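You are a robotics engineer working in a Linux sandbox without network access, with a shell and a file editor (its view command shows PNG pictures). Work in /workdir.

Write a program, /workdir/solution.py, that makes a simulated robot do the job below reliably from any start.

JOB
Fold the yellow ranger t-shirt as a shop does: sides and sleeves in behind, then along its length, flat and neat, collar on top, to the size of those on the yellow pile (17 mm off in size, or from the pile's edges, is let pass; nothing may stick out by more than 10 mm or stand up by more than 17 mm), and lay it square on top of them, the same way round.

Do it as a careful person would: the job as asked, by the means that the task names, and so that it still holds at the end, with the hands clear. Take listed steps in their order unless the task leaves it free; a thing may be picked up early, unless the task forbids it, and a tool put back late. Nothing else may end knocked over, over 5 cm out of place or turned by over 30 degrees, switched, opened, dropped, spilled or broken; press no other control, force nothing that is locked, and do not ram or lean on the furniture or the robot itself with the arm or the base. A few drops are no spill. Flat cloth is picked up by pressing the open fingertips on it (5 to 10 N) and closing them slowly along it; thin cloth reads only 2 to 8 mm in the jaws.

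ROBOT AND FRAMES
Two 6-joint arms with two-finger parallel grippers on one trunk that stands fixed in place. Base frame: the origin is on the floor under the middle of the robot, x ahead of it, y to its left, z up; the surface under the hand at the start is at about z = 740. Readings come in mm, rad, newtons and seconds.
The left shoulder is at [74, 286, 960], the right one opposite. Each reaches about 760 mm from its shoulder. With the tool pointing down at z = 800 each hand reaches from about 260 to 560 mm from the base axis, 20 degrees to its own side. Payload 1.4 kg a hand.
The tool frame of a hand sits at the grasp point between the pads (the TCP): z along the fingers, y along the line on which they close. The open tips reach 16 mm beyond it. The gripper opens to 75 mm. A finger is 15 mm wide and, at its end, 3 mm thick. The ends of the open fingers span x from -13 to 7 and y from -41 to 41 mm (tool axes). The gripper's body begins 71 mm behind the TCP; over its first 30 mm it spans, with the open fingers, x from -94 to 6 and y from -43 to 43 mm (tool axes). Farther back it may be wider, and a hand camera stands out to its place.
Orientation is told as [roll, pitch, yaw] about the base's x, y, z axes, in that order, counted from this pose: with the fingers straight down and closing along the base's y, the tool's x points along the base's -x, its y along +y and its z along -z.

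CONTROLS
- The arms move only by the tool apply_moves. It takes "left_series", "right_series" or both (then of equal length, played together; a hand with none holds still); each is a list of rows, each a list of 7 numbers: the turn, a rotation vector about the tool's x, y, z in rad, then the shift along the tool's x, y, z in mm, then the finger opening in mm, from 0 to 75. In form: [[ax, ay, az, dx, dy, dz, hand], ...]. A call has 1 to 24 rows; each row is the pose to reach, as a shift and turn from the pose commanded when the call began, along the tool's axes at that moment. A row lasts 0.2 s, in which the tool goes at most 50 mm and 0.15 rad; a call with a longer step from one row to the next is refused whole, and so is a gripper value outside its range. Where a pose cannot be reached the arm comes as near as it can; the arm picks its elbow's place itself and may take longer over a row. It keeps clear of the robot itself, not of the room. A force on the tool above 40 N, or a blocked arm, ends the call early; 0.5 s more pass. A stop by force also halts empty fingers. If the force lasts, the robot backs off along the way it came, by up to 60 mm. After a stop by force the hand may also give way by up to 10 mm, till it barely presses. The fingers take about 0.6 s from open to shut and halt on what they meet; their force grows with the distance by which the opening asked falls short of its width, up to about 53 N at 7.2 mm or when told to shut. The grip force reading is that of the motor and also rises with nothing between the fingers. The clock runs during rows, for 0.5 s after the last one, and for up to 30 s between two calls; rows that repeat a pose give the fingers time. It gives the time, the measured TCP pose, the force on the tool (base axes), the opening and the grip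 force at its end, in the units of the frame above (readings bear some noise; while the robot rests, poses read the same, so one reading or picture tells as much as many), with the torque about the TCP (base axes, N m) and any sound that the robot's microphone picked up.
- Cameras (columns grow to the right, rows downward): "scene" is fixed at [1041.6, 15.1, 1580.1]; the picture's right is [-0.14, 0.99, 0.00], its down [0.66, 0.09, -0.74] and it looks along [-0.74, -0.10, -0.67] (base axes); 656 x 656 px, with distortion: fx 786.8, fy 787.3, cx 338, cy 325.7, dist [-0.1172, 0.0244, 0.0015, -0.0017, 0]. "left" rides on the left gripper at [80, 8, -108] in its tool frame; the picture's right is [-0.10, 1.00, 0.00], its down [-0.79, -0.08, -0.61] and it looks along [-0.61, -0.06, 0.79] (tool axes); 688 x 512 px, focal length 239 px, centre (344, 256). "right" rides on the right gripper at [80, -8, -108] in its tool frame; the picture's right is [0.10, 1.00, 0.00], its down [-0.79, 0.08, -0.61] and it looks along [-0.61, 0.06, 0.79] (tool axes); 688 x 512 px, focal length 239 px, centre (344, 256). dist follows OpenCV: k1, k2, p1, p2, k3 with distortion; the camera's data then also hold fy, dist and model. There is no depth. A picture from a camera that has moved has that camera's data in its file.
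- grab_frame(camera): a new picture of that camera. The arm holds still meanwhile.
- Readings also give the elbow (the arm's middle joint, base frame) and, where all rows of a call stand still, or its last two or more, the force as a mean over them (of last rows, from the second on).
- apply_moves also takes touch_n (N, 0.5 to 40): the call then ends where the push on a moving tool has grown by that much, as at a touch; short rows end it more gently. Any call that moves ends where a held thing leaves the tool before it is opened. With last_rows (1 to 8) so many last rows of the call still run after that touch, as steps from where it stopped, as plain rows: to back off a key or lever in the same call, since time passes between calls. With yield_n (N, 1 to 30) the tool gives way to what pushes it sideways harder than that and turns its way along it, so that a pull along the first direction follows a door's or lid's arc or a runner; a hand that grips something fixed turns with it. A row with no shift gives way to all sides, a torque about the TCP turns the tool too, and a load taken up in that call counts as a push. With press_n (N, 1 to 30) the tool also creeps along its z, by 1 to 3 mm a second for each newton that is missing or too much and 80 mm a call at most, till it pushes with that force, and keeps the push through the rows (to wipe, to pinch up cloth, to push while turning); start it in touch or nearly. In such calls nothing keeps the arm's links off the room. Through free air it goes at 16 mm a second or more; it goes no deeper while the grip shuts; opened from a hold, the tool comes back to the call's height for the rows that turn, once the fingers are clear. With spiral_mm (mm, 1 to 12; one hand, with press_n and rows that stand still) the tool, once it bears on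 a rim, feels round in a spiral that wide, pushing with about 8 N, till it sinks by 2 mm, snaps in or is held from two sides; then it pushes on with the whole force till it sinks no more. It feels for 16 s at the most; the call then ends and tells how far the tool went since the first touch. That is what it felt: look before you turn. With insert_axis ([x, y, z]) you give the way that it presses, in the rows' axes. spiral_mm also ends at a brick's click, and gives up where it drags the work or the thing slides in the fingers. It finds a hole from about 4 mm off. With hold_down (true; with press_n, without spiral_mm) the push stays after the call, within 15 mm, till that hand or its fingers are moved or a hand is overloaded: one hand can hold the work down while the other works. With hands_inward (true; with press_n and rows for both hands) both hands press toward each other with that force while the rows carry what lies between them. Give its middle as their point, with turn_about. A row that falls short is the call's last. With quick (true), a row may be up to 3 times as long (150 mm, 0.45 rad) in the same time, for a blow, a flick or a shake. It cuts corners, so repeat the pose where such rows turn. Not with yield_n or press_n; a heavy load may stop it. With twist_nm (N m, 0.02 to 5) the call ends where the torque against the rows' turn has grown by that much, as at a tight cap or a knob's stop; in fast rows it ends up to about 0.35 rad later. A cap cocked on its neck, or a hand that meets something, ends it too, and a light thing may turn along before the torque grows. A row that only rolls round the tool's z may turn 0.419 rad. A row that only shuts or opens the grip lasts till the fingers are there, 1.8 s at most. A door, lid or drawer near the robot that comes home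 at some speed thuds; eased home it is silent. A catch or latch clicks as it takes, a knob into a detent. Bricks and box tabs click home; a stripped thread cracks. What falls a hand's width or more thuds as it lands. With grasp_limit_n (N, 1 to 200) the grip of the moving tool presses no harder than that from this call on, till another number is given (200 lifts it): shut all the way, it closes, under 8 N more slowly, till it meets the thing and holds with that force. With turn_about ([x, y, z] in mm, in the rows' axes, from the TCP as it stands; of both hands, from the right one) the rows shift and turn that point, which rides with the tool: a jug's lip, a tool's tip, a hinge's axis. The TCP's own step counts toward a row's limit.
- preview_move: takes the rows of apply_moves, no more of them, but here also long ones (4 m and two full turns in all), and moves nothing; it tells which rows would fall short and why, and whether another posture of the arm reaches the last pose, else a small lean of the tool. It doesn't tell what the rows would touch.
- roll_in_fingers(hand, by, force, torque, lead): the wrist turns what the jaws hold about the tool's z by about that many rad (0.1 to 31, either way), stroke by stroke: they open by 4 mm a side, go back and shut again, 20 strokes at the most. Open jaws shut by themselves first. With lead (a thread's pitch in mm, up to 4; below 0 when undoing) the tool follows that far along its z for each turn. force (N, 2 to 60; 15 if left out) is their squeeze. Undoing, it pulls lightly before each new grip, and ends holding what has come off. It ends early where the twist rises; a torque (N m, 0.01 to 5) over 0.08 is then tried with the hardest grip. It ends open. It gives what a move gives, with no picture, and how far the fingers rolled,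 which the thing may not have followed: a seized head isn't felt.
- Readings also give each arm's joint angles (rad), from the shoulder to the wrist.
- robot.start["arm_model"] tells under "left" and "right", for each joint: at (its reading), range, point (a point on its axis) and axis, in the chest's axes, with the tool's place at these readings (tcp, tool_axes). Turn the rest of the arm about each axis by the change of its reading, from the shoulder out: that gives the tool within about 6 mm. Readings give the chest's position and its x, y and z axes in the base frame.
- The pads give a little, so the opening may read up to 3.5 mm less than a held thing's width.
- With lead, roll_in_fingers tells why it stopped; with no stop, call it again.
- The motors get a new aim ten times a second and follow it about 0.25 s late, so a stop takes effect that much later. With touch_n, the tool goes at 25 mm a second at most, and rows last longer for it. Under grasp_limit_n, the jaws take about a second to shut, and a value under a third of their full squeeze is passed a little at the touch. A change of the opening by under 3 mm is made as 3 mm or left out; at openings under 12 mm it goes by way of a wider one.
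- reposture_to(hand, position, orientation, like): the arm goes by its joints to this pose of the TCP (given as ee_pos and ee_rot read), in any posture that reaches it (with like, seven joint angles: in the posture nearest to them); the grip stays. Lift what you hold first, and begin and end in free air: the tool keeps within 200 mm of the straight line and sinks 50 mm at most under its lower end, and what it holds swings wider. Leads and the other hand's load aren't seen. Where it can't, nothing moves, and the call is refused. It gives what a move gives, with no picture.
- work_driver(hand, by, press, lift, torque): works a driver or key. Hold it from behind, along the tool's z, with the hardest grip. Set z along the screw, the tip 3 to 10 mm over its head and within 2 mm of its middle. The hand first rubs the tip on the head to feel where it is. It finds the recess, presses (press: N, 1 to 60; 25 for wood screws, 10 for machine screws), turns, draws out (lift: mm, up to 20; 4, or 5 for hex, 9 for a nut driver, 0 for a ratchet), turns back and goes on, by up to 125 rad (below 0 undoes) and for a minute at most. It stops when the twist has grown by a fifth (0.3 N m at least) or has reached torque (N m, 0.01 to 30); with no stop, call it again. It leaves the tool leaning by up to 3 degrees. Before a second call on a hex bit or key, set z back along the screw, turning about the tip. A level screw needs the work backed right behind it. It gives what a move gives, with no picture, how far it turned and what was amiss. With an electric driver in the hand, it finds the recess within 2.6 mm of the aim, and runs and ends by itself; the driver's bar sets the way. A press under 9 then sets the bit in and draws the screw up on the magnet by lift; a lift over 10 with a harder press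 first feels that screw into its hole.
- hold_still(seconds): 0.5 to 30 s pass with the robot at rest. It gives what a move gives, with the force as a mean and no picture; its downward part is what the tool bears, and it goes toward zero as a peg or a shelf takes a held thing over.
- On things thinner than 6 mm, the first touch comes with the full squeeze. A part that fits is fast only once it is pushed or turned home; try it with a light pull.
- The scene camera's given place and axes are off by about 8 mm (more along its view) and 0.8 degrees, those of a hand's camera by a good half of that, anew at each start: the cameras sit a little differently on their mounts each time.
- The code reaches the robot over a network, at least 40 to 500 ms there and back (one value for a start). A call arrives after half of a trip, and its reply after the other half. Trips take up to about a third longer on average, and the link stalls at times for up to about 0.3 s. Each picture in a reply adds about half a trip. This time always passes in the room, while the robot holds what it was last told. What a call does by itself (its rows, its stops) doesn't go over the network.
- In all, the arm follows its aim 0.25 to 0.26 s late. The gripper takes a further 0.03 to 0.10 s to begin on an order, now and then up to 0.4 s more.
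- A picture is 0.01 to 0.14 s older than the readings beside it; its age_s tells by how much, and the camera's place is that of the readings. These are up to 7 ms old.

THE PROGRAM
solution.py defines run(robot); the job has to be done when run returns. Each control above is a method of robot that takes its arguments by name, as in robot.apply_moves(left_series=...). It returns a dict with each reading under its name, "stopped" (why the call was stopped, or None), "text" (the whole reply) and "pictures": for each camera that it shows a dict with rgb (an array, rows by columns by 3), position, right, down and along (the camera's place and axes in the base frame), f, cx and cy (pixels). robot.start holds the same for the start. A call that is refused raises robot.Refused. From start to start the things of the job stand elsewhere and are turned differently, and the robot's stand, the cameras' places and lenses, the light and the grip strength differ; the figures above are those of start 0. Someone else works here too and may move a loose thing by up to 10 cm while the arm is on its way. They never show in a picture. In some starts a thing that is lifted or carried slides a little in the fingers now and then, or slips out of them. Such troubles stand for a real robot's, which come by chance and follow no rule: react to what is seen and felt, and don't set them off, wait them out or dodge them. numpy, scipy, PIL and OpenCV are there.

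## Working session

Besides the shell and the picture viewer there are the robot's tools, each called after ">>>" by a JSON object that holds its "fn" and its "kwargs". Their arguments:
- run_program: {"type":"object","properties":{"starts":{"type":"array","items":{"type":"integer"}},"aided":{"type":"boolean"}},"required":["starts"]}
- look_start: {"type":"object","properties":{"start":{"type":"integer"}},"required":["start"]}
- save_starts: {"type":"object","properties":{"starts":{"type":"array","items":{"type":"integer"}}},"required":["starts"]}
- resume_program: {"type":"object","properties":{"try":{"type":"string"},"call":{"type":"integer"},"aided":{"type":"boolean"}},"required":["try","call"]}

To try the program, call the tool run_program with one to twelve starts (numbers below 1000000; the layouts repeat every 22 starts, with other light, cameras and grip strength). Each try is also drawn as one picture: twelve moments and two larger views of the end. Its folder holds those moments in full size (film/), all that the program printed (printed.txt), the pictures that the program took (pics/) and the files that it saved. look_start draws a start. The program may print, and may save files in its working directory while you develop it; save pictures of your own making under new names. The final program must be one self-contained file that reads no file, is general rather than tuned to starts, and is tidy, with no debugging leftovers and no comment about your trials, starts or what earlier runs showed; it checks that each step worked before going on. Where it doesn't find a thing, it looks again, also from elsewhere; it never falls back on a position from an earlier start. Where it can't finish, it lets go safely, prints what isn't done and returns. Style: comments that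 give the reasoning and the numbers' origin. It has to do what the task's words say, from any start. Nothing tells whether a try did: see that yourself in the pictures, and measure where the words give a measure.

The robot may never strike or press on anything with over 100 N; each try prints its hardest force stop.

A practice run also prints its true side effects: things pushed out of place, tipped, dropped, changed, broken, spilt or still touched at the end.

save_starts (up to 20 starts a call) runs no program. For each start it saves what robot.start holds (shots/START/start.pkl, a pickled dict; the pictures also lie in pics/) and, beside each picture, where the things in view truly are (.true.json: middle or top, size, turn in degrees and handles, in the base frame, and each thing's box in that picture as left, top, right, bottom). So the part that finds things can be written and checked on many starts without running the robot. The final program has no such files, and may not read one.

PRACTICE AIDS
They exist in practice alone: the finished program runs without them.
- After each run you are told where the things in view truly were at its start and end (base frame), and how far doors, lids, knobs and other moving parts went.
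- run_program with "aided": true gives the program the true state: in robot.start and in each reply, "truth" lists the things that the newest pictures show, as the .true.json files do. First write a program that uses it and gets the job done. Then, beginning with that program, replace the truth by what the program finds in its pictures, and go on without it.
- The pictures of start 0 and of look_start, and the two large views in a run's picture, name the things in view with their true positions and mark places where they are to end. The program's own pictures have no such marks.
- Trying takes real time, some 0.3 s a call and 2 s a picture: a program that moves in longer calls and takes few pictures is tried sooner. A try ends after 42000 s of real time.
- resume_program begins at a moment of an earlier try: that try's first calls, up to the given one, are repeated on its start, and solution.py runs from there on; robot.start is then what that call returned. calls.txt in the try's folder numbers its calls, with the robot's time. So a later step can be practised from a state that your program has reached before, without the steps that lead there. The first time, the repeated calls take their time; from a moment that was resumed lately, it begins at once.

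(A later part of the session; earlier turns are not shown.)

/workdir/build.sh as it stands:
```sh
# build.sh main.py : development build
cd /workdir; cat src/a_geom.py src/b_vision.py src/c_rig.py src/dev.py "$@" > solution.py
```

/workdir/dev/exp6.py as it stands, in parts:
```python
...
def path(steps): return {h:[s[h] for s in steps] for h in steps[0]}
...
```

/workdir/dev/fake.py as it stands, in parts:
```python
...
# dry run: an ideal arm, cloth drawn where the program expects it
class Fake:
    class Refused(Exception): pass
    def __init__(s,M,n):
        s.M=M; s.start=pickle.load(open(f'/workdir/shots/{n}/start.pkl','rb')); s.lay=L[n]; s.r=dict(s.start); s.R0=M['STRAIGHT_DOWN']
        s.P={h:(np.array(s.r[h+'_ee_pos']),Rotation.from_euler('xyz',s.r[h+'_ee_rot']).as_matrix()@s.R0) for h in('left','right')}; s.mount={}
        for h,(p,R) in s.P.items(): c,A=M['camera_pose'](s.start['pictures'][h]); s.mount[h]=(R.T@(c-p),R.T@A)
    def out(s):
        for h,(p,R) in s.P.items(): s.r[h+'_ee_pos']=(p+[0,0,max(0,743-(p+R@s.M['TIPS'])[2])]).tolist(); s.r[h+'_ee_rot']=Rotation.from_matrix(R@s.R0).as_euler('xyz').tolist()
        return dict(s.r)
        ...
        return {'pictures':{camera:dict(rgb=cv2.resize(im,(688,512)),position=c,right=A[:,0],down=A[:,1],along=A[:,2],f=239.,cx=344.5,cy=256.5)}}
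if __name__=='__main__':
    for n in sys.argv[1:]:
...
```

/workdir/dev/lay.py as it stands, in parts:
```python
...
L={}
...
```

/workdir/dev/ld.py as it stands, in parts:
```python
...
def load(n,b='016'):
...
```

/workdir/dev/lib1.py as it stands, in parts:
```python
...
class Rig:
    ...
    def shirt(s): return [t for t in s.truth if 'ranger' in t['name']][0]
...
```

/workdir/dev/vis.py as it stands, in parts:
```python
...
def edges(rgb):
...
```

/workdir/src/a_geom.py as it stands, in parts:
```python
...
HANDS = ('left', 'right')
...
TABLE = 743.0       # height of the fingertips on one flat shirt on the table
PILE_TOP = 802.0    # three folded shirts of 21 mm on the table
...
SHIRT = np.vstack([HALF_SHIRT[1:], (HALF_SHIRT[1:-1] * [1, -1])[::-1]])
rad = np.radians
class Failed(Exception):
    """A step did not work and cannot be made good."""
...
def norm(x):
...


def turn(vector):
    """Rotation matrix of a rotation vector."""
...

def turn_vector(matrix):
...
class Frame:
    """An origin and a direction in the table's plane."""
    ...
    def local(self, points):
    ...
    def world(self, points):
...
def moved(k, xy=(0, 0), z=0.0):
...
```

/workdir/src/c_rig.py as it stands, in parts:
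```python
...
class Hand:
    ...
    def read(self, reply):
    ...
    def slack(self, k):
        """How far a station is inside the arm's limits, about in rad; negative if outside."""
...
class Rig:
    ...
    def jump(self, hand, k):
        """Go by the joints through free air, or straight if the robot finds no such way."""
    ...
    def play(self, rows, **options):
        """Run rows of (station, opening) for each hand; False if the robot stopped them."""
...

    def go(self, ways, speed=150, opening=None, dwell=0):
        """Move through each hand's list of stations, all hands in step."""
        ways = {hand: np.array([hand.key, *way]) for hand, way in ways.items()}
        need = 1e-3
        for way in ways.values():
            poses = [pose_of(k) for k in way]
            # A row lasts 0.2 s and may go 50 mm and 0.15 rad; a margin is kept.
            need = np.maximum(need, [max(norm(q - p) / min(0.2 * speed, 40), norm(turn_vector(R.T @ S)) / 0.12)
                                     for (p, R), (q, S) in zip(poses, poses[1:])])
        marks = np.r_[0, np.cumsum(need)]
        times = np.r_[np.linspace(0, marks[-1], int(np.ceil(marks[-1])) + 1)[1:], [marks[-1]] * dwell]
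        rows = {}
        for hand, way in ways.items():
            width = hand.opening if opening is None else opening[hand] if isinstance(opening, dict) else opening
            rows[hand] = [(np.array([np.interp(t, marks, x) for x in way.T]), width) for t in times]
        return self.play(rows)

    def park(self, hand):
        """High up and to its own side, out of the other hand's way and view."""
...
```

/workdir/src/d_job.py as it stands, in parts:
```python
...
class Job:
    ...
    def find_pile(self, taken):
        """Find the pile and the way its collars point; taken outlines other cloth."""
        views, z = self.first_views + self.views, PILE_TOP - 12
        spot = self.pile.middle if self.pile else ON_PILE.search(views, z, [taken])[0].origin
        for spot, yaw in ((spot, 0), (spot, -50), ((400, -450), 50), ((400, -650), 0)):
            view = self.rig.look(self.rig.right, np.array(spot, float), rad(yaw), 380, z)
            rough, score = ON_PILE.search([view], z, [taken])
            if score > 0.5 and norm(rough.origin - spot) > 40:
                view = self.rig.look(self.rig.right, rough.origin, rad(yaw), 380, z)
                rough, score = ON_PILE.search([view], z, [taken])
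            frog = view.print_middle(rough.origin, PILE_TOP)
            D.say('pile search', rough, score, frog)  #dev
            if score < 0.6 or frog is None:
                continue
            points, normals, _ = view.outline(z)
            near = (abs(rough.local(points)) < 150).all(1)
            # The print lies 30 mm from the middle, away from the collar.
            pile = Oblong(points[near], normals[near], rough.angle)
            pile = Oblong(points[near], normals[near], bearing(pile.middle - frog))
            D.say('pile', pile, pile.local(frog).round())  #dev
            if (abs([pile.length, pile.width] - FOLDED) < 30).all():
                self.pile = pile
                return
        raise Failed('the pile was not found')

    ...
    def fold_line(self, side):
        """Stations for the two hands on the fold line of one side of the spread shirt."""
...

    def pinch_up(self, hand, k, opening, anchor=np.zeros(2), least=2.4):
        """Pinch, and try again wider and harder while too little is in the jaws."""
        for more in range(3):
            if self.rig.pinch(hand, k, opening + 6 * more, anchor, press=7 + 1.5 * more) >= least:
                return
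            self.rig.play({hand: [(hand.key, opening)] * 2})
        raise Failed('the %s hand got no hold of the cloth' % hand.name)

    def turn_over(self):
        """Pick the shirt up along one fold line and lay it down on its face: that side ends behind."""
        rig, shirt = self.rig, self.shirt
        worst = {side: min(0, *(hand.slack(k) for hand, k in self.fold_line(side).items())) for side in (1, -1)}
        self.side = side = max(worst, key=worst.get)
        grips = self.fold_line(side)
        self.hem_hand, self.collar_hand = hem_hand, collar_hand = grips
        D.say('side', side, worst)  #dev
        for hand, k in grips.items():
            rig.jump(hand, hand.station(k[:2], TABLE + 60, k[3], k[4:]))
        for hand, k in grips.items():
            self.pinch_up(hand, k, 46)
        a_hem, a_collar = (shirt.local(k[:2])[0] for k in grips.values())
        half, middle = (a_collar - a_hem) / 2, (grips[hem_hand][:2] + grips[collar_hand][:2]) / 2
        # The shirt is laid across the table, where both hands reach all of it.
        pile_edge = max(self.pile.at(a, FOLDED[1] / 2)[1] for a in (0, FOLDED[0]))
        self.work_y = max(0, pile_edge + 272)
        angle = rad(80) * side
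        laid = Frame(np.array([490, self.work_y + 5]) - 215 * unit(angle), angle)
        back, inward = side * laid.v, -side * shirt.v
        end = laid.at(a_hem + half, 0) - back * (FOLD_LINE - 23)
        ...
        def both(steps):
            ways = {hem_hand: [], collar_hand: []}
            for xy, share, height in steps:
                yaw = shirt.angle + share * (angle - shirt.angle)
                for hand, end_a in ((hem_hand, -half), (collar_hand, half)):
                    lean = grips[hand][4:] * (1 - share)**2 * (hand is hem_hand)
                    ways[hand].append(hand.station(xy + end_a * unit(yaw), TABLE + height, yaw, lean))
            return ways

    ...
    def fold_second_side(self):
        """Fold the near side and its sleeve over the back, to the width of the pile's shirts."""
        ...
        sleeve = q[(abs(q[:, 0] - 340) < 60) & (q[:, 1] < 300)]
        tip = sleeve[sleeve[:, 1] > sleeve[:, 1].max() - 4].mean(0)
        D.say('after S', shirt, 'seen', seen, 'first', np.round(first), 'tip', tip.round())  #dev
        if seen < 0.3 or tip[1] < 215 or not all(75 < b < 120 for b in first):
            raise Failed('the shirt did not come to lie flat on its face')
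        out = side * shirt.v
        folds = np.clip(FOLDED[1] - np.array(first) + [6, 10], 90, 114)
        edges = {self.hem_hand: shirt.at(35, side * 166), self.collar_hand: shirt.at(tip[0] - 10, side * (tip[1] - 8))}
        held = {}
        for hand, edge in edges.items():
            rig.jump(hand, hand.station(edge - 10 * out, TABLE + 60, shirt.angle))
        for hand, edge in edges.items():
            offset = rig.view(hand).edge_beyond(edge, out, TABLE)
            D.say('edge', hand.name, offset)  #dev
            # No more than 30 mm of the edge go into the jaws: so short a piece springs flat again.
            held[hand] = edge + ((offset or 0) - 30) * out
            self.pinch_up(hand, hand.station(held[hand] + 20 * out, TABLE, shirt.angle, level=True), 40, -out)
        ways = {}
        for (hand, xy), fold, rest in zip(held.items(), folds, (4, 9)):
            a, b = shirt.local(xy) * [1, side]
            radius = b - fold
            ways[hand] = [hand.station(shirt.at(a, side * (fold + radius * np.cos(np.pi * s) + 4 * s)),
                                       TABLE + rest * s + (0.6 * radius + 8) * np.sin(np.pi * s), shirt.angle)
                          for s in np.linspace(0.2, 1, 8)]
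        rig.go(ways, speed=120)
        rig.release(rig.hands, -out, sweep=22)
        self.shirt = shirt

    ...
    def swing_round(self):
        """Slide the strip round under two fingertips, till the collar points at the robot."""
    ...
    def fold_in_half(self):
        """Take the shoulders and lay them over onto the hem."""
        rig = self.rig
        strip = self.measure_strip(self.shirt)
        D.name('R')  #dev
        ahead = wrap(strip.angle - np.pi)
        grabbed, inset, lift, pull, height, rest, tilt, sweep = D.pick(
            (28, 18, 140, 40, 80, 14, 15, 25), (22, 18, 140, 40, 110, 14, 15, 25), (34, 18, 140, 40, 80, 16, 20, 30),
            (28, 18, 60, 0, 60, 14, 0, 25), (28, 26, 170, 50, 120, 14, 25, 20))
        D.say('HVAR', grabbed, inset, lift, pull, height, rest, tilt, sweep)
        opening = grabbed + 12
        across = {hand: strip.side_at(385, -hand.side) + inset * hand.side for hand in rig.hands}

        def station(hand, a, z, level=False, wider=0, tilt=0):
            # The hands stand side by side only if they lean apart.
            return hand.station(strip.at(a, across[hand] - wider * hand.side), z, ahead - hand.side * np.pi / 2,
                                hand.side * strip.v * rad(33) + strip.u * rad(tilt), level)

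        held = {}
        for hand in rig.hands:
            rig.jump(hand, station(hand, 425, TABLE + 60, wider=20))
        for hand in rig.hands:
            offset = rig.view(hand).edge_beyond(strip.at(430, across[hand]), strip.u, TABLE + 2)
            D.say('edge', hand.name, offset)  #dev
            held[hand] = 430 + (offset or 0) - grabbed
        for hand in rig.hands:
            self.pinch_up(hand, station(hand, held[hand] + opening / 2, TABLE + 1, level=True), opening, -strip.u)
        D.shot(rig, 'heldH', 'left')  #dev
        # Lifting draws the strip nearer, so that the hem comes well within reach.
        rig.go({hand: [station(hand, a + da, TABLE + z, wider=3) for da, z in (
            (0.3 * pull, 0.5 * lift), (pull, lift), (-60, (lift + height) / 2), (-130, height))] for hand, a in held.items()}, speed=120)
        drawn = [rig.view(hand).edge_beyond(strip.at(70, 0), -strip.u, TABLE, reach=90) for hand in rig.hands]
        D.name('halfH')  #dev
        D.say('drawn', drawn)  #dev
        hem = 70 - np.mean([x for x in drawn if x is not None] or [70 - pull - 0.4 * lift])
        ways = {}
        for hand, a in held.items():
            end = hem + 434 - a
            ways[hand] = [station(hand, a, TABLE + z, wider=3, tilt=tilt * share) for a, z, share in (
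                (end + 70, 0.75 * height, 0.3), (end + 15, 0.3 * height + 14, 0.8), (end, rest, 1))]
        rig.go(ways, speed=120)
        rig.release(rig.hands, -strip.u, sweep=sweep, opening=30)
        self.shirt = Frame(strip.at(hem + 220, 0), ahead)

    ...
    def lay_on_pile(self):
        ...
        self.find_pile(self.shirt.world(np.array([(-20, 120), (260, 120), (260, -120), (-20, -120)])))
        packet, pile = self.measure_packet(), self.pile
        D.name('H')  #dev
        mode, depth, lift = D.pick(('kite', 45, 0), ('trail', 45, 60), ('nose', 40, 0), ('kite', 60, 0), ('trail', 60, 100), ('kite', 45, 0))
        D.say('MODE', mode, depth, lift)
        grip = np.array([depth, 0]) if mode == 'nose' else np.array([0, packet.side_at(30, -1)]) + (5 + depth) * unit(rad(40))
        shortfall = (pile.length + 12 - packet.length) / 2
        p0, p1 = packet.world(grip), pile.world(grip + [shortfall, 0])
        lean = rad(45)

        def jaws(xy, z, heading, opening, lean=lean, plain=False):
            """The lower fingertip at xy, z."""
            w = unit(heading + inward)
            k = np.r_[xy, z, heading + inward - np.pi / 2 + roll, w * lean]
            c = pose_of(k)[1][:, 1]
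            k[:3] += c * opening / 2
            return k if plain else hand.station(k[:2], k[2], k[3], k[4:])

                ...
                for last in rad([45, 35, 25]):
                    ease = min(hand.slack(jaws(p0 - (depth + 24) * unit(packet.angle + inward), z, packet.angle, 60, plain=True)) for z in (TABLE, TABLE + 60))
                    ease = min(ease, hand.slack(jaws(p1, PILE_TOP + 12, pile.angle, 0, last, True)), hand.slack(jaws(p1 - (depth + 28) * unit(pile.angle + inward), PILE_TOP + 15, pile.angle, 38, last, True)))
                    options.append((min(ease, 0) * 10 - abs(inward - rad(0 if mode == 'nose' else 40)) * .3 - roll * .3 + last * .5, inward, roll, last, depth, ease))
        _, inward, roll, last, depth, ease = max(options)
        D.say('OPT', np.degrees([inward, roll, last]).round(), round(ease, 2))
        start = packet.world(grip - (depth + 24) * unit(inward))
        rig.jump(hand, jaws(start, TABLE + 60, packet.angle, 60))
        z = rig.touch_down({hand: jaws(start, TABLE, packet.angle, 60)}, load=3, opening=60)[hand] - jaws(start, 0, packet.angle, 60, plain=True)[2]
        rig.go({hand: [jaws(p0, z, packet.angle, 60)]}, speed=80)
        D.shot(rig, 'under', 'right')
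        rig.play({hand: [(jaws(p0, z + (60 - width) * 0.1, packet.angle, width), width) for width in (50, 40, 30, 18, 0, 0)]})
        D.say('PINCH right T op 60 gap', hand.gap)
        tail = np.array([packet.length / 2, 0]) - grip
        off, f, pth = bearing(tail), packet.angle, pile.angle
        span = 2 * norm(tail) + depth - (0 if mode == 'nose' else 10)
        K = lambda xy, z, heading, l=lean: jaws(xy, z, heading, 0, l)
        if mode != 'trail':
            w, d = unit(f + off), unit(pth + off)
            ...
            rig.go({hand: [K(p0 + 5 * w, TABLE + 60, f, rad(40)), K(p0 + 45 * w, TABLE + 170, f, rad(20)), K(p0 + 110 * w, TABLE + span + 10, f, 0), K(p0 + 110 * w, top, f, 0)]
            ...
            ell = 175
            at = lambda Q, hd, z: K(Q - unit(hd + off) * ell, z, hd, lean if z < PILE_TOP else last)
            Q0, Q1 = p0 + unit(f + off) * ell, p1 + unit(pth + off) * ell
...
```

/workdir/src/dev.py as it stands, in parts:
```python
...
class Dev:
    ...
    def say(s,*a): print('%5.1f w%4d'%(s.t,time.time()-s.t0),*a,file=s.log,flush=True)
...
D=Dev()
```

View /workdir/runs/018_start3182/film.png

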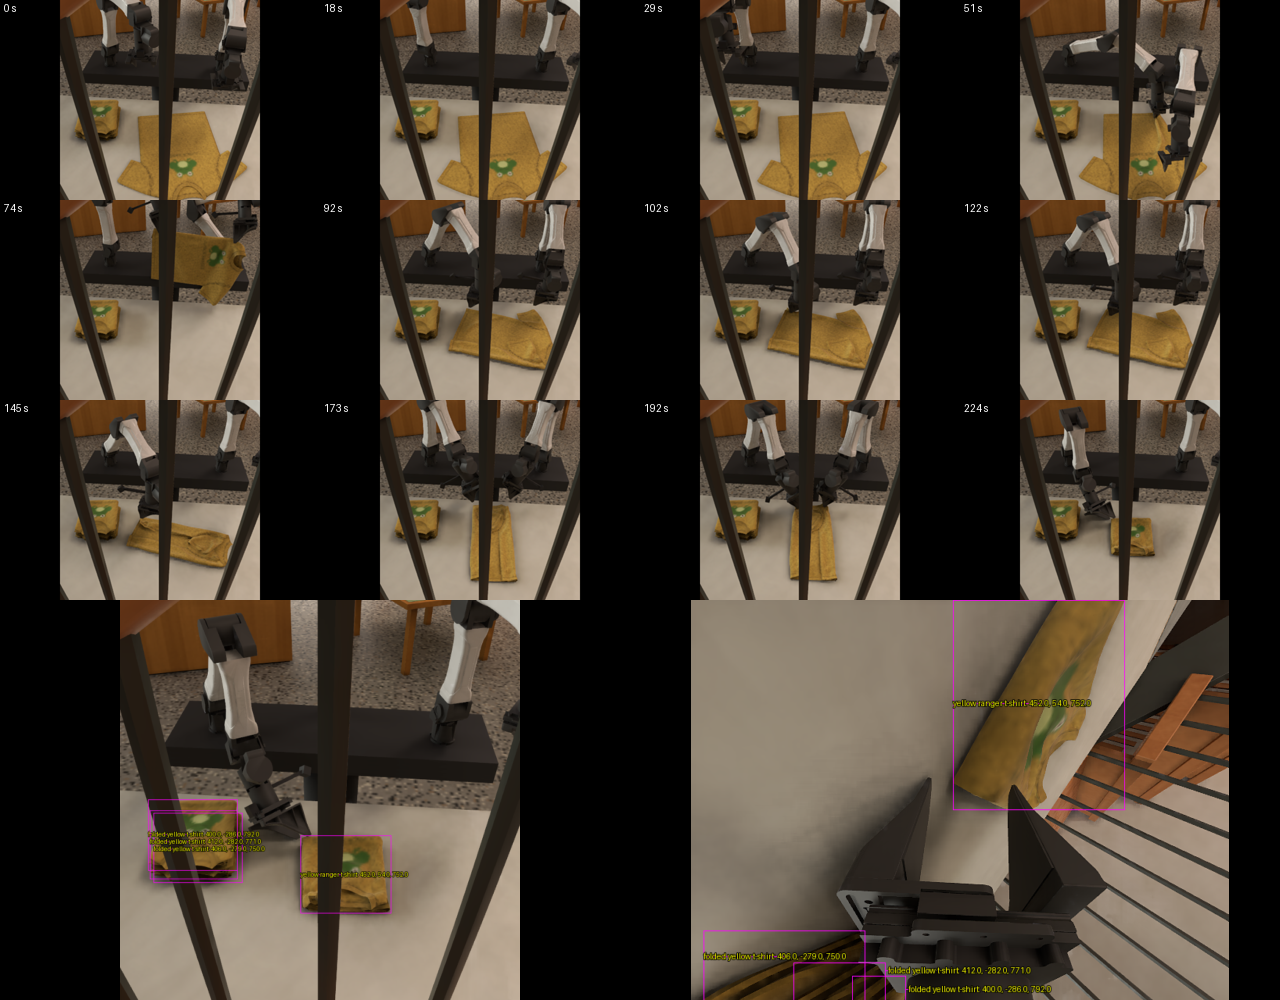

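```bash
cd /workdir; for s in 2641 3113 3182; do grep "TRUE H " runs/018_start$s/log.txt | sed 's/.*cor/cor/'; done; python3 - <<'EOF'
p='/workdir/src/d_job.py'; s=open(p).read()
s=s.replace("near = (abs(rough.local(points)) < 150).all(1)","near = (abs(rough.local(points)) < 140).all(1) & ((normals * (points - rough.origin)).sum(1) > 50)")
a=s.index("        worst = {side"); b=s.index("        a_hem, a_collar =")
s=s[:a]+'''        def strain(side):
            (_, near), (far_hand, far) = self.fold_line(side).items()
            return 2 * max(near[4:] @ shirt.u, 0) + norm(far[4:]) - 5 * min(far_hand.slack(far), 0)

        self.side = side = min((1, -1), key=strain)
        grips = self.fold_line(side)
        self.hem_hand, self.collar_hand = hem_hand, collar_hand = grips
        D.say('side', side, round(strain(1), 2), round(strain(-1), 2))  #dev
        aside = {hem_hand: side * shirt.v * rad(35), collar_hand: 0}
        rig.park(collar_hand)
        for hand, k in grips.items():
            rig.jump(hand, hand.station(k[:2], TABLE + 60, k[3], k[4:]))
            self.pinch_up(hand, k, 46)
            if hand is hem_hand:
                # The near hand leans out of the way of the other arm.
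                rig.go({hand: [hand.station(hand.key[:2], TABLE + 15, k[3], k[4:] + aside[hand])]})
'''+s[b:]
s=s.replace("lean = grips[hand][4:] * (1 - share)**2 * (hand is hem_hand)","lean = (grips[hand][4:] + aside[hand]) * (1 - share) * (hand is hem_hand)")
s=s.replace("anchor=np.zeros(2), least=2.4):","anchor=np.zeros(2), least=2.4):")
s=s.replace("shirt.angle, level=True), 40, -out)","shirt.angle, level=True), 40, -out, least=1.5)")
s=s.replace("level=True), opening, -strip.u)","level=True), opening, -strip.u, least=1.5)")
s=s.replace("opening + 6 * more, anchor","opening + 3 * more, anchor")
a=s.index("            (28, 18, 140, 40, 80, 14, 15, 25)"); b=s.index("        D.say('HVAR'")
s=s[:a]+"""            (28, 26, 170, 50, 120, 16, 25, 20), (28, 20, 150, 50, 90, 18, 25, 20), (28, 26, 150, 50, 90, 20, 35, 10),
            (28, 20, 170, 40, 120, 22, 30, 20), (30, 22, 130, 50, 70, 16, 25, 12))
"""+s[b:]
s=s.replace("end = hem + 434 - a","end = hem + 424 - a")
s=s.replace("        lean = rad(45)\n","        lean = rad(55)\n")
s=s.replace("load=3, opening=60)[hand]","load=1.5, opening=60, depth=14)[hand]")
s=s.replace("        rig.go({hand: [jaws(p0, z, packet.angle, 60)]}, speed=80)\n","""        for _ in range(4):
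            if rig.go({hand: [jaws(p0, z, packet.angle, 60)]}, speed=60, touch_n=12):
                break
            z += 2
            rig.go({hand: [moved(hand.key, z=4)]})
        else:
            raise Failed('scoop')
""")
s=s.replace("lean if z < PILE_TOP else last)","rad(45) if z < PILE_TOP else last)")
open(p,'w').write(s)
p='/workdir/src/c_rig.py'; s=open(p).read()
s=s.replace("opening=None, dwell=0):","opening=None, dwell=0, **options):").replace("        return self.play(rows)\n\n    def park","        return self.play(rows, **options)\n\n    def park")
open(p,'w').write(s)
# hybrid dry run
import sys; sys.path.insert(0,'dev')
from lay import L
f=open('dev/fake.py').read(); f=f[f.index('class Fake'):f.index("if __name__")]
f=f.replace("s.start=pickle.load(open(f'/workdir/shots/{n}/start.pkl','rb'));","").replace("def __init__(s,M,n):","def __init__(s,M,n,start):\n        s.start=start")
h='''
import inspect
L=%r
'''%{n:(v[0].tolist(),float(v[1]),None if v[2] is None else v[2].tolist(),None if v[3] is None else float(v[3])) for n,v in L.items()}+f+'''
RAISE=75.
class Hybrid(Fake):
    def __init__(s,robot,n): Fake.__init__(s,globals(),n,robot.start); s.robot=robot; s.Refused=robot.Refused; s.sunk={h:np.zeros(3) for h in HANDS}; s.real={h:v for h,v in s.P.items()}; s.P={h:(p-[0,0,RAISE],R) for h,(p,R) in s.P.items()}; s.start=s.out()|{'pictures':{c:dict(p,position=np.array(p['position'])-[0,0,RAISE]) for c,p in robot.start['pictures'].items()}}; s.seen=set()
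    def check(s,kw,what):
        n=max([len(kw.get(h+'_series',[])) for h in HANDS]+[1]); a={}
        for h in HANDS:
            p,R=s.P[h]; p0,R0=s.real[h]; rows=kw.get(h+'_series') or [[0]*6+[40]]*n
            a[h+'_series']=[[*turn_vector(R0.T@R@turn(r[:3])).tolist(),*(R0.T@(p+R@r[3:6]-p0)).tolist(),r[6]] for r in rows]
        t=s.robot.preview_move(**a)['text']
        if 'every row' not in t:
            st=[f.function for f in inspect.stack()]; who='/'.join([x for x in st[2:] if x not in('play','go','run','<module>')][:3][::-1])
            if who not in s.seen: s.seen.add(who); D.say('PREV',who,[(s.P[h][0]).round().tolist() for h in HANDS],t[:330].replace('\\n',' '))
    def sync(s):
        # carry the real arms to the raised virtual poses
        rig=s.__dict__.get('rig'); 
        ways={h:(s.real[h],(s.P[h][0]+[0,0,max(0,min(RAISE,900-s.P[h][0][2]))],s.P[h][1])) for h in HANDS}
        n=int(max(max(norm(b[0]-a[0])/45,norm(turn_vector(a[1].T@b[1]))/.14) for a,b in ways.values()))+1
        for i in range(0,n,24):
            m=min(24,n-i); kw={}
            for h,(a,b) in ways.items():
                p0,R0=s.real[h]; w=turn_vector(a[1].T@b[1]); P=[(a[0]+(b[0]-a[0])*(i+j+1)/n,a[1]@turn(w*(i+j+1)/n)) for j in range(m)]
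                kw[h+'_series']=[[*turn_vector(R0.T@R).tolist(),*(R0.T@(p-p0)).tolist(),40] for p,R in P]; s.real[h]=P[-1]
            r=s.robot.apply_moves(**kw)
            if 'out of reach' in r['text'] or r['stopped']:
                for h in HANDS: s.real[h]=(np.array(r[h+'_ee_pos']),Rotation.from_euler('xyz',r[h+'_ee_rot']).as_matrix()@s.R0)
    def reposture_to(s,hand,position,orientation,like):
        p=np.array(position); p[2]+=max(0,min(RAISE,900-p[2])); R=Rotation.from_euler('xyz',orientation).as_matrix()@s.R0
        out=Fake.reposture_to(s,hand,position,orientation,like)
        try: s.robot.reposture_to(hand=hand,position=p.tolist(),orientation=orientation,like=like); s.real[hand]=(p,R)
        except s.Refused: D.say('PREV jump refused',hand,p.round()); s.sync()
        s.check({},'jump'); return out
    def apply_moves(s,**kw):
        s.check(kw,'move'); before={h:s.P[h] for h in HANDS}; out=Fake.apply_moves(s,**kw)
        if max(norm(s.P[h][0][:2]-s.real[h][0][:2])+200*norm(turn_vector(s.P[h][1].T@s.real[h][1]))+max(0,s.P[h][0][2]-s.real[h][0][2]) for h in HANDS)>45: s.sync()
        return out
def run(robot):
    D.keep=lambda *a:0; D.name=lambda *a:0; D.shot=lambda *a:0; D.note=lambda *a:0; last=None
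    for n in LAYOUTS[D.start%len(LAYOUTS)]:
        D.say('LAYOUT',n); D.V=VV(n); f=Hybrid(robot,n)
        if last: f.real=last.real; f.P=last.P; f.start=f.out()|{'pictures':f.start['pictures']}
        try:
            job=Job(f)
            for h in job.rig.hands:
                h.mount=f.mount[h.name]; job.rig.jump(h,h.station((300,430*h.side),1010,rad(-30*h.side)))
            job.shirt=Frame(*L[n][:2]); job.views=[]; job.first_views=[]; c=Frame(*L[n][2:]) if L[n][2] else Frame((512,-476),0); job.pile=type('P',(),{'middle':c.origin})
            job.find_pile(job.shirt.world(SHIRT)); job.turn_over(); job.fold_second_side(); job.swing_round(); job.fold_in_half(); job.lay_on_pile()
        except Exception as e: D.say('EXC',traceback.format_exc()[-400:])
        last=f
LAYOUTS=[list(range(22))[i::6] for i in range(6)]
VV=lambda n:[0,2,3,5][n%4]+6*(n%5)
'''
open('src/hybrid.py','w').write(h)
EOF
bash build.sh src/d_job.py; python3 dev/fake.py $(python3 -c "print(*[2200+23*i for i in range(0,22,3)])"); bash build.sh src/d_job.py src/hybrid.py
```

```text
cor [[421,-153],[614,-126],[603,72],[399,53]] pile ('[363,-487,792]', 29.0)
cor [[417,-103],[611,-77],[587,118],[392,98]] pile ('[376,-346,792]', -11.0)
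cor [[370,-46],[558,-26],[549,154],[359,143]] pile ('[400,-286,792]', 6.0)
-- 2200 t 167 ['136 MODE trail 60 100', '136 OPT [40.  0. 45.] 0.01', '151  r -0.13 s [ 636. -571.  902.] [ 8. 49. 19.]']
EXC the right hand cannot reach its place
-- 2269 t 60 ['60.UNREACHABLE right [ 2.6891e+02 -5.9510e+01  8.0300e+02 -1.4000e+00  3.9000e-01  4.5000e-01] -0.12817717553695074']
-- 2338 t 165 ['135 MODE trail 60 100', '135 OPT [40.  0. 45.] 0.01']
-- 2407 t 166 ['136 MODE trail 45 60', '136 OPT [40.  0. 45.] 0.18', '145  r -0.18 s [ 728. -371.  862.] [22. 44. 35.]', '151  r -0.18 s [ 728. -371.  862.] [22. 44. 35.]']
-- 2476 t 167 ['137 MODE trail 60 100', '137 OPT [40.  0. 45.] 0.19']
-- 2545 t 163 ['136 MODE trail 45 60', '136 OPT [ 0. 15. 45.] -0.08']
-- 2614 t 161 ['135 MODE trail 60 100', '135 OPT [40.  0. 45.] 0.01']
-- 2683 t 163 ['135 MODE trail 45 60', '135 OPT [40.  0. 45.] 0.1']
```

```bash
cd /workdir; cat > dev/fr.py <<'EOF'
import sys,pickle,numpy as np,cv2
sys.path.insert(0,'/workdir/dev')
def cam(p):
    u,_,vt=np.linalg.svd(np.array([p['right'],p['down'],p['along']]).T); return np.array(p['position']),u@vt
def inframe(p,o,th,z,ar,br,res=1.0,step=50):
    a,b=np.meshgrid(np.arange(ar[1],ar[0],-res),np.arange(br[1],br[0],-res),indexing='ij'); u=np.array([np.cos(th),np.sin(th)])
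    c,R=cam(p); Q=(np.stack([o[0]+a*u[0]-b*u[1],o[1]+a*u[1]+b*u[0],np.full_like(a,z)],-1)-c)@R; w=np.maximum(Q[...,2],1)
    im=cv2.remap(np.ascontiguousarray(p['rgb'][...,::-1]),(Q[...,0]/w*p['f']+p['cx']).astype(np.float32),(Q[...,1]/w*p['f']+p['cy']).astype(np.float32),cv2.INTER_CUBIC)
    for ga in range(-100,600,step):
        for gb in range(-300,301,step): cv2.drawMarker(im,(int((br[1]-gb)/res),int((ar[1]-ga)/res)),(255,0,0) if ga%100 else (0,0,255),cv2.MARKER_CROSS,5,1)
    return im
def pics(b,s): return pickle.load(open(f'/workdir/runs/{b}_start{s}/pics.pkl','rb'))
def get(P,n,c='right',i=-1): return [p for name,cc,p in P if name==n and cc==c][i]
def save(ims,cols,f='/workdir/dev/m.png'):
    H=max(i.shape[0] for i in ims); W=max(i.shape[1] for i in ims); rows=-(-len(ims)//cols); M=np.zeros((rows*H,cols*W,3),np.uint8)
    for i,im in enumerate(ims): M[i//cols*H:i//cols*H+im.shape[0],i%cols*W:i%cols*W+im.shape[1]]=im
    cv2.imwrite(f,M)
EOF
python3 - <<'EOF'
import sys; sys.path.insert(0,'/workdir/dev')
from fr import *
r=np.radians
P=pics('018',3182); Q=pics('018',2641)
ims=[inframe(get(P,'find_shirt',i=0),(311,49),r(10.6),743,(200,470),(-130,130),.6),inframe(get(P,'H'),(361,49),r(2.7),762,(-20,250),(-130,130),.6),inframe(get(Q,'H'),(405,-53),r(6.3),762,(-20,250),(-130,130),.6),inframe(get(P,'find_pile'),(285,-304),r(5.8),800,(-20,250),(-130,130),.6)]
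for X in (P,Q): ims.append(cv2.resize(np.rot90(get(X,'under')['rgb'][0:340,300:620,::-1],1).copy(),(433,408)))
save(ims,4)
EOF
```

```text
(no output)
```

View /workdir/dev/m.png

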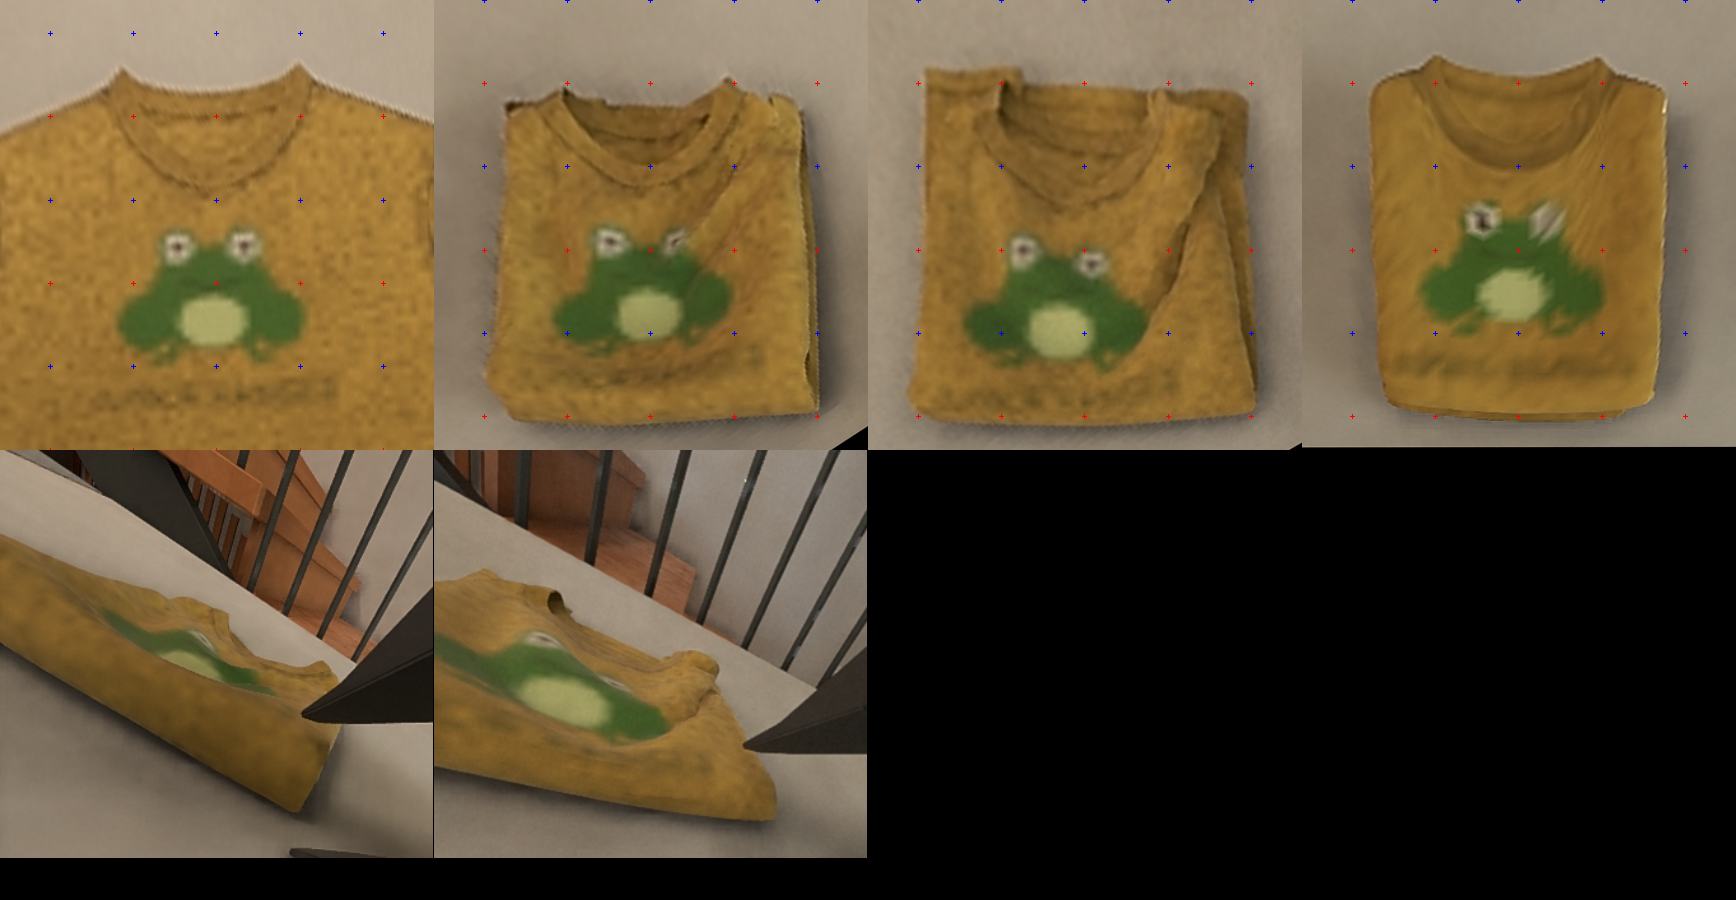

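```bash
cd /workdir; python3 - <<'EOF'
import sys; sys.path.insert(0,'/workdir/dev')
from fr import *
import json
print([t for t in json.load(open('/workdir/shots/14/pics/000_scene.true.json'))['things'] if 'folded' in t['name']][0])
ims=[]
for s in (14,11,3):
    st=pickle.load(open(f'/workdir/shots/{s}/start.pkl','rb')); b=[t for t in json.load(open(f'/workdir/shots/{s}/pics/000_scene.true.json'))['things'] if 'folded' in t['name']][1]['box']
    cx,cy=(b[0]+b[2])//2,(b[1]+b[3])//2; im=st['pictures']['scene']['rgb'][max(0,cy-85):cy+85,max(0,cx-85):cx+85,::-1]; ims.append(cv2.resize(np.clip(im*1.6,0,255).astype(np.uint8),None,fx=3.3,fy=3.3,interpolation=cv2.INTER_CUBIC))
for s in (1223,1311,1377):
    p=get(pics('015',s),'end2'); ims.append(cv2.resize(np.rot90(p['rgb'][40:400,160:520,::-1],2).copy(),(560,560),interpolation=cv2.INTER_CUBIC))
save(ims,3)
EOF
```

```text
{'name': 'folded yellow t-shirt', 'centre': [400.0, -286.0, 792.0], 'size': [189.0, 229.0, 21.0], 'yaw': -84.0, 'tilt': 0, 'foot_top_z': [782.0, 802.0], 'box': [-6, 460, 157, 669]}
```

View /workdir/dev/m.png

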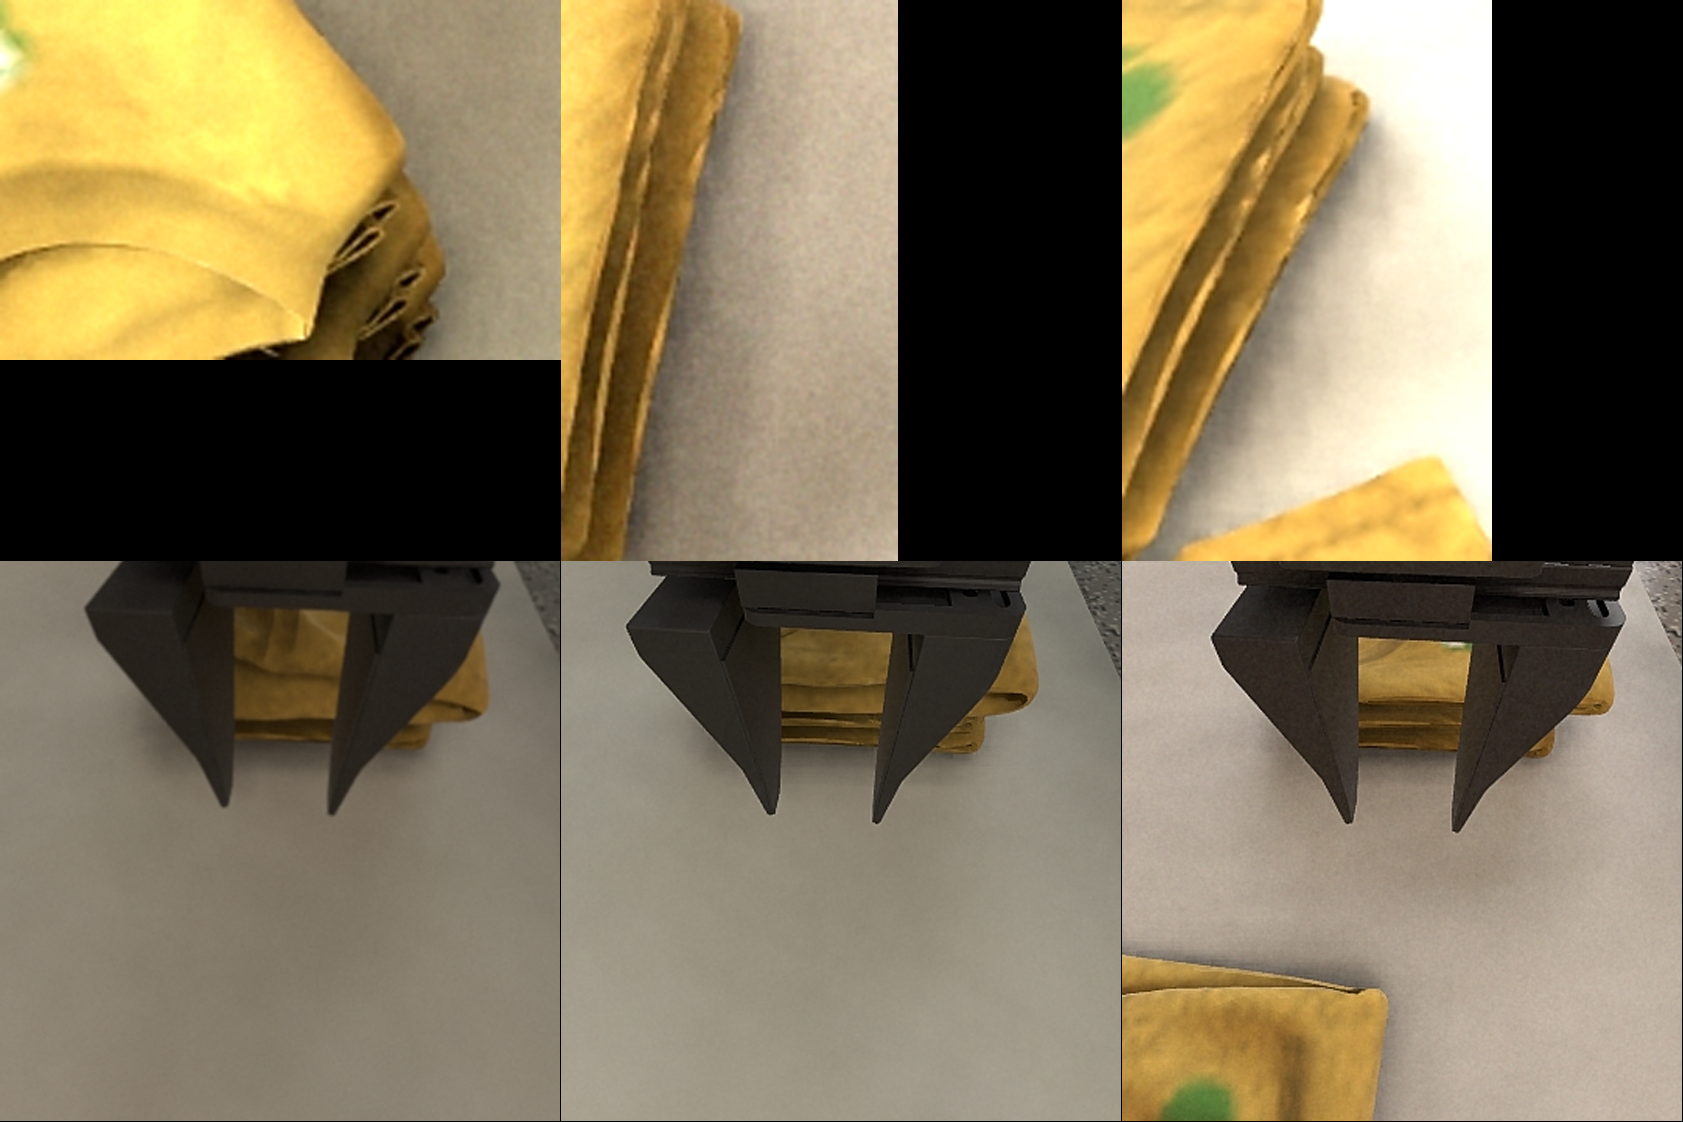

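```bash
cd /workdir; python3 - <<'EOF'
p='/workdir/src/d_job.py'; s=open(p).read()
s=s.replace("end = hem + 424 - a","end = hem + 414 - a")
s=s.replace("        held = {}\n        for hand, edge in edges.items():\n            rig.jump(hand, hand.station(edge - 10 * out, TABLE + 60, shirt.angle))","        held, yaws = {}, {self.hem_hand: shirt.angle, self.collar_hand: shirt.angle - side * np.pi}\n        for hand, edge in edges.items():\n            rig.jump(hand, hand.station(edge - 10 * out, TABLE + 60, yaws[hand]))")
s=s.replace("TABLE, shirt.angle, level=True), 40, -out","TABLE, yaws[hand], level=True), 40, -out")
s=s.replace("np.sin(np.pi * s), shirt.angle)","np.sin(np.pi * s), yaws[hand])")
open(p,'w').write(s)
EOF
bash build.sh src/d_job.py; (python3 dev/fake.py $(python3 -c "print(*[2200+23*i for i in range(0,22,2)])") & python3 dev/fake.py $(python3 -c "print(*[2200+23*i for i in range(1,22,2)])"); wait) | sed "s/'[0-9]* MODE[^']*', //; s/'[0-9]* OPT[^']*'//" | cut -c1-200; bash build.sh src/d_job.py src/hybrid.py
```

```text
-- 2200 t 167 [, '151  r -0.13 s [ 636. -571.  902.] [ 8. 49. 19.]']
-- 2246 t 164 []
-- 2292 t 162 []
-- 2338 t 165 []
-- 2384 t 163 []
-- 2430 t 166 []
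-- 2476 t 167 []
-- 2522 t 162 []
-- 2568 t 162 []
-- 2614 t 161 []
-- 2660 t 165 []
-- 2223 t 163 []
-- 2269 t 165 []
-- 2315 t 164 []
-- 2361 t 163 []
-- 2407 t 166 [, '145  r -0.18 s [ 728. -371.  862.] [22. 44. 35.]', '151  r -0.18 s [ 728. -371.  862.] [22. 44. 35.]']
-- 2453 t 163 []
-- 2499 t 163 []
-- 2545 t 164 []
-- 2591 t 165 []
-- 2637 t 166 []
-- 2683 t 163 []
```

>>> {"fn": "run_program", "kwargs": {"starts": [66,67,68,69,70,71]}}

```text
start 66: the program ran to its end; ended at 260 s after 525 calls; force stops 2, the hardest at 40 N; side effects: none; picture: runs/019_start66/film.png
truly, at the start (base frame, mm): yellow ranger t-shirt middle [431.0, -85.0, 742.0], its own corners (two of the hem, then the upper outer ends) [[186.0, 62.0, 742.0], [214.0, -270.0, 742.0], [566.0, -327.0, 743.0], [524.0, 176.0, 743.0]], the middle of its top edge [633.0, -68.0, 742.0], 100% lying open; folded yellow t-shirt middle [354.0, -588.0, 792.0], turned -120.0 degrees; folded yellow t-shirt middle [359.0, -590.0, 771.0], turned -119.0 degrees; folded yellow t-shirt middle [356.0, -583.0, 750.0], turned -122.0 degrees
truly, at the end (base frame, mm): yellow ranger t-shirt middle [431.0, -85.0, 742.0], its own corners (two of the hem, then the upper outer ends) [[186.0, 62.0, 742.0], [214.0, -270.0, 742.0], [566.0, -327.0, 743.0], [524.0, 176.0, 743.0]], the middle of its top edge [633.0, -68.0, 742.0], 100% lying open; folded yellow t-shirt middle [354.0, -588.0, 792.0], turned -120.0 degrees; folded yellow t-shirt middle [359.0, -590.0, 771.0], turned -119.0 degrees; folded yellow t-shirt middle [356.0, -583.0, 750.0], turned -122.0 degrees

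start 67: the program ran to its end; ended at 254 s after 524 calls; force stops 0; side effects: none; picture: runs/019_start67/film.png
truly, at the start (base frame, mm): yellow ranger t-shirt middle [494.0, -44.0, 742.0], its own corners (two of the hem, then the upper outer ends) [[234.0, 72.0, 742.0], [301.0, -254.0, 742.0], [657.0, -268.0, 743.0], [555.0, 226.0, 743.0]], the middle of its top edge [693.0, -3.0, 742.0], 100% lying open; folded yellow t-shirt middle [363.0, -487.0, 792.0], turned -61.0 degrees; folded yellow t-shirt middle [372.0, -488.0, 771.0], turned -60.0 degrees; folded yellow t-shirt middle [365.0, -487.0, 750.0], turned -62.0 degrees
truly, at the end (base frame, mm): yellow ranger t-shirt middle [494.0, -44.0, 742.0], its own corners (two of the hem, then the upper outer ends) [[234.0, 72.0, 742.0], [301.0, -254.0, 742.0], [657.0, -268.0, 743.0], [555.0, 226.0, 743.0]], the middle of its top edge [693.0, -3.0, 742.0], 100% lying open; folded yellow t-shirt middle [363.0, -487.0, 792.0], turned -61.0 degrees; folded yellow t-shirt middle [372.0, -488.0, 771.0], turned -60.0 degrees; folded yellow t-shirt middle [365.0, -487.0, 750.0], turned -62.0 degrees

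start 68: the program ran to its end; ended at 322 s after 524 calls; force stops 0; side effects: none; picture: runs/019_start68/film.png
truly, at the start (base frame, mm): yellow ranger t-shirt middle [412.0, -39.0, 742.0], its own corners (two of the hem, then the upper outer ends) [[198.0, 150.0, 742.0], [165.0, -182.0, 742.0], [501.0, -301.0, 743.0], [551.0, 201.0, 743.0]], the middle of its top edge [614.0, -59.0, 742.0], 100% lying open; folded yellow t-shirt middle [347.0, -488.0, 792.0], turned -115.0 degrees; folded yellow t-shirt middle [354.0, -491.0, 771.0], turned -114.0 degrees; folded yellow t-shirt middle [351.0, -482.0, 750.0], turned -117.0 degrees
truly, at the end (base frame, mm): yellow ranger t-shirt middle [412.0, -39.0, 742.0], its own corners (two of the hem, then the upper outer ends) [[198.0, 150.0, 742.0], [165.0, -182.0, 742.0], [501.0, -301.0, 743.0], [551.0, 201.0, 743.0]], the middle of its top edge [614.0, -59.0, 742.0], 100% lying open; folded yellow t-shirt middle [347.0, -488.0, 792.0], turned -115.0 degrees; folded yellow t-shirt middle [354.0, -491.0, 771.0], turned -114.0 degrees; folded yellow t-shirt middle [351.0, -482.0, 750.0], turned -117.0 degrees

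start 69: the program ran to its end; ended at 297 s after 526 calls; force stops 0; side effects: none; picture: runs/019_start69/film.png
truly, at the start (base frame, mm): yellow ranger t-shirt middle [441.0, 60.0, 742.0], its own corners (two of the hem, then the upper outer ends) [[234.0, 256.0, 742.0], [189.0, -74.0, 742.0], [520.0, -205.0, 741.0], [587.0, 294.0, 743.0]], the middle of its top edge [642.0, 33.0, 742.0], 100% lying open; folded yellow t-shirt middle [442.0, -307.0, 793.0], turned -72.0 degrees; folded yellow t-shirt middle [453.0, -305.0, 772.0], turned -71.0 degrees; folded yellow t-shirt middle [446.0, -300.0, 751.0], turned -74.0 degrees
truly, at the end (base frame, mm): yellow ranger t-shirt middle [441.0, 60.0, 742.0], its own corners (two of the hem, then the upper outer ends) [[234.0, 256.0, 742.0], [189.0, -74.0, 742.0], [520.0, -205.0, 741.0], [587.0, 294.0, 743.0]], the middle of its top edge [642.0, 33.0, 742.0], 100% lying open; folded yellow t-shirt middle [442.0, -307.0, 793.0], turned -72.0 degrees; folded yellow t-shirt middle [453.0, -305.0, 772.0], turned -71.0 degrees; folded yellow t-shirt middle [446.0, -300.0, 751.0], turned -74.0 degrees

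start 70: the program ran to its end; ended at 227 s after 395 calls; force stops 0; side effects: none; picture: runs/019_start70/film.png
truly, at the start (base frame, mm): yellow ranger t-shirt middle [421.0, -91.0, 742.0], its own corners (two of the hem, then the upper outer ends) [[186.0, 70.0, 742.0], [193.0, -263.0, 742.0], [541.0, -341.0, 743.0], [530.0, 164.0, 743.0]], the middle of its top edge [624.0, -87.0, 742.0], 100% lying open; folded yellow t-shirt middle [298.0, -412.0, 792.0], turned -92.0 degrees; folded yellow t-shirt middle [308.0, -415.0, 771.0], turned -91.0 degrees; folded yellow t-shirt middle [302.0, -411.0, 750.0], turned -94.0 degrees
truly, at the end (base frame, mm): yellow ranger t-shirt middle [421.0, -91.0, 742.0], its own corners (two of the hem, then the upper outer ends) [[186.0, 70.0, 742.0], [193.0, -263.0, 742.0], [541.0, -341.0, 743.0], [530.0, 164.0, 743.0]], the middle of its top edge [624.0, -87.0, 742.0], 100% lying open; folded yellow t-shirt middle [298.0, -412.0, 792.0], turned -92.0 degrees; folded yellow t-shirt middle [308.0, -415.0, 771.0], turned -91.0 degrees; folded yellow t-shirt middle [302.0, -411.0, 750.0], turned -94.0 degrees

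start 71: the program ran to its end; ended at 203 s after 396 calls; force stops 0; side effects: none; picture: runs/019_start71/film.png
truly, at the start (base frame, mm): yellow ranger t-shirt middle [450.0, -26.0, 742.0], its own corners (two of the hem, then the upper outer ends) [[257.0, 183.0, 742.0], [190.0, -143.0, 742.0], [512.0, -297.0, 743.0], [613.0, 198.0, 743.0]], the middle of its top edge [649.0, -67.0, 742.0], 100% lying open; folded yellow t-shirt middle [331.0, -508.0, 792.0], turned -75.0 degrees; folded yellow t-shirt middle [342.0, -505.0, 771.0], turned -74.0 degrees; folded yellow t-shirt middle [335.0, -499.0, 750.0], turned -77.0 degrees
truly, at the end (base frame, mm): yellow ranger t-shirt middle [450.0, -26.0, 742.0], its own corners (two of the hem, then the upper outer ends) [[257.0, 183.0, 742.0], [190.0, -143.0, 742.0], [512.0, -297.0, 743.0], [613.0, 198.0, 743.0]], the middle of its top edge [649.0, -67.0, 742.0], 100% lying open; folded yellow t-shirt middle [331.0, -508.0, 792.0], turned -75.0 degrees; folded yellow t-shirt middle [342.0, -505.0, 771.0], turned -74.0 degrees; folded yellow t-shirt middle [335.0, -499.0, 750.0], turned -77.0 degrees
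```

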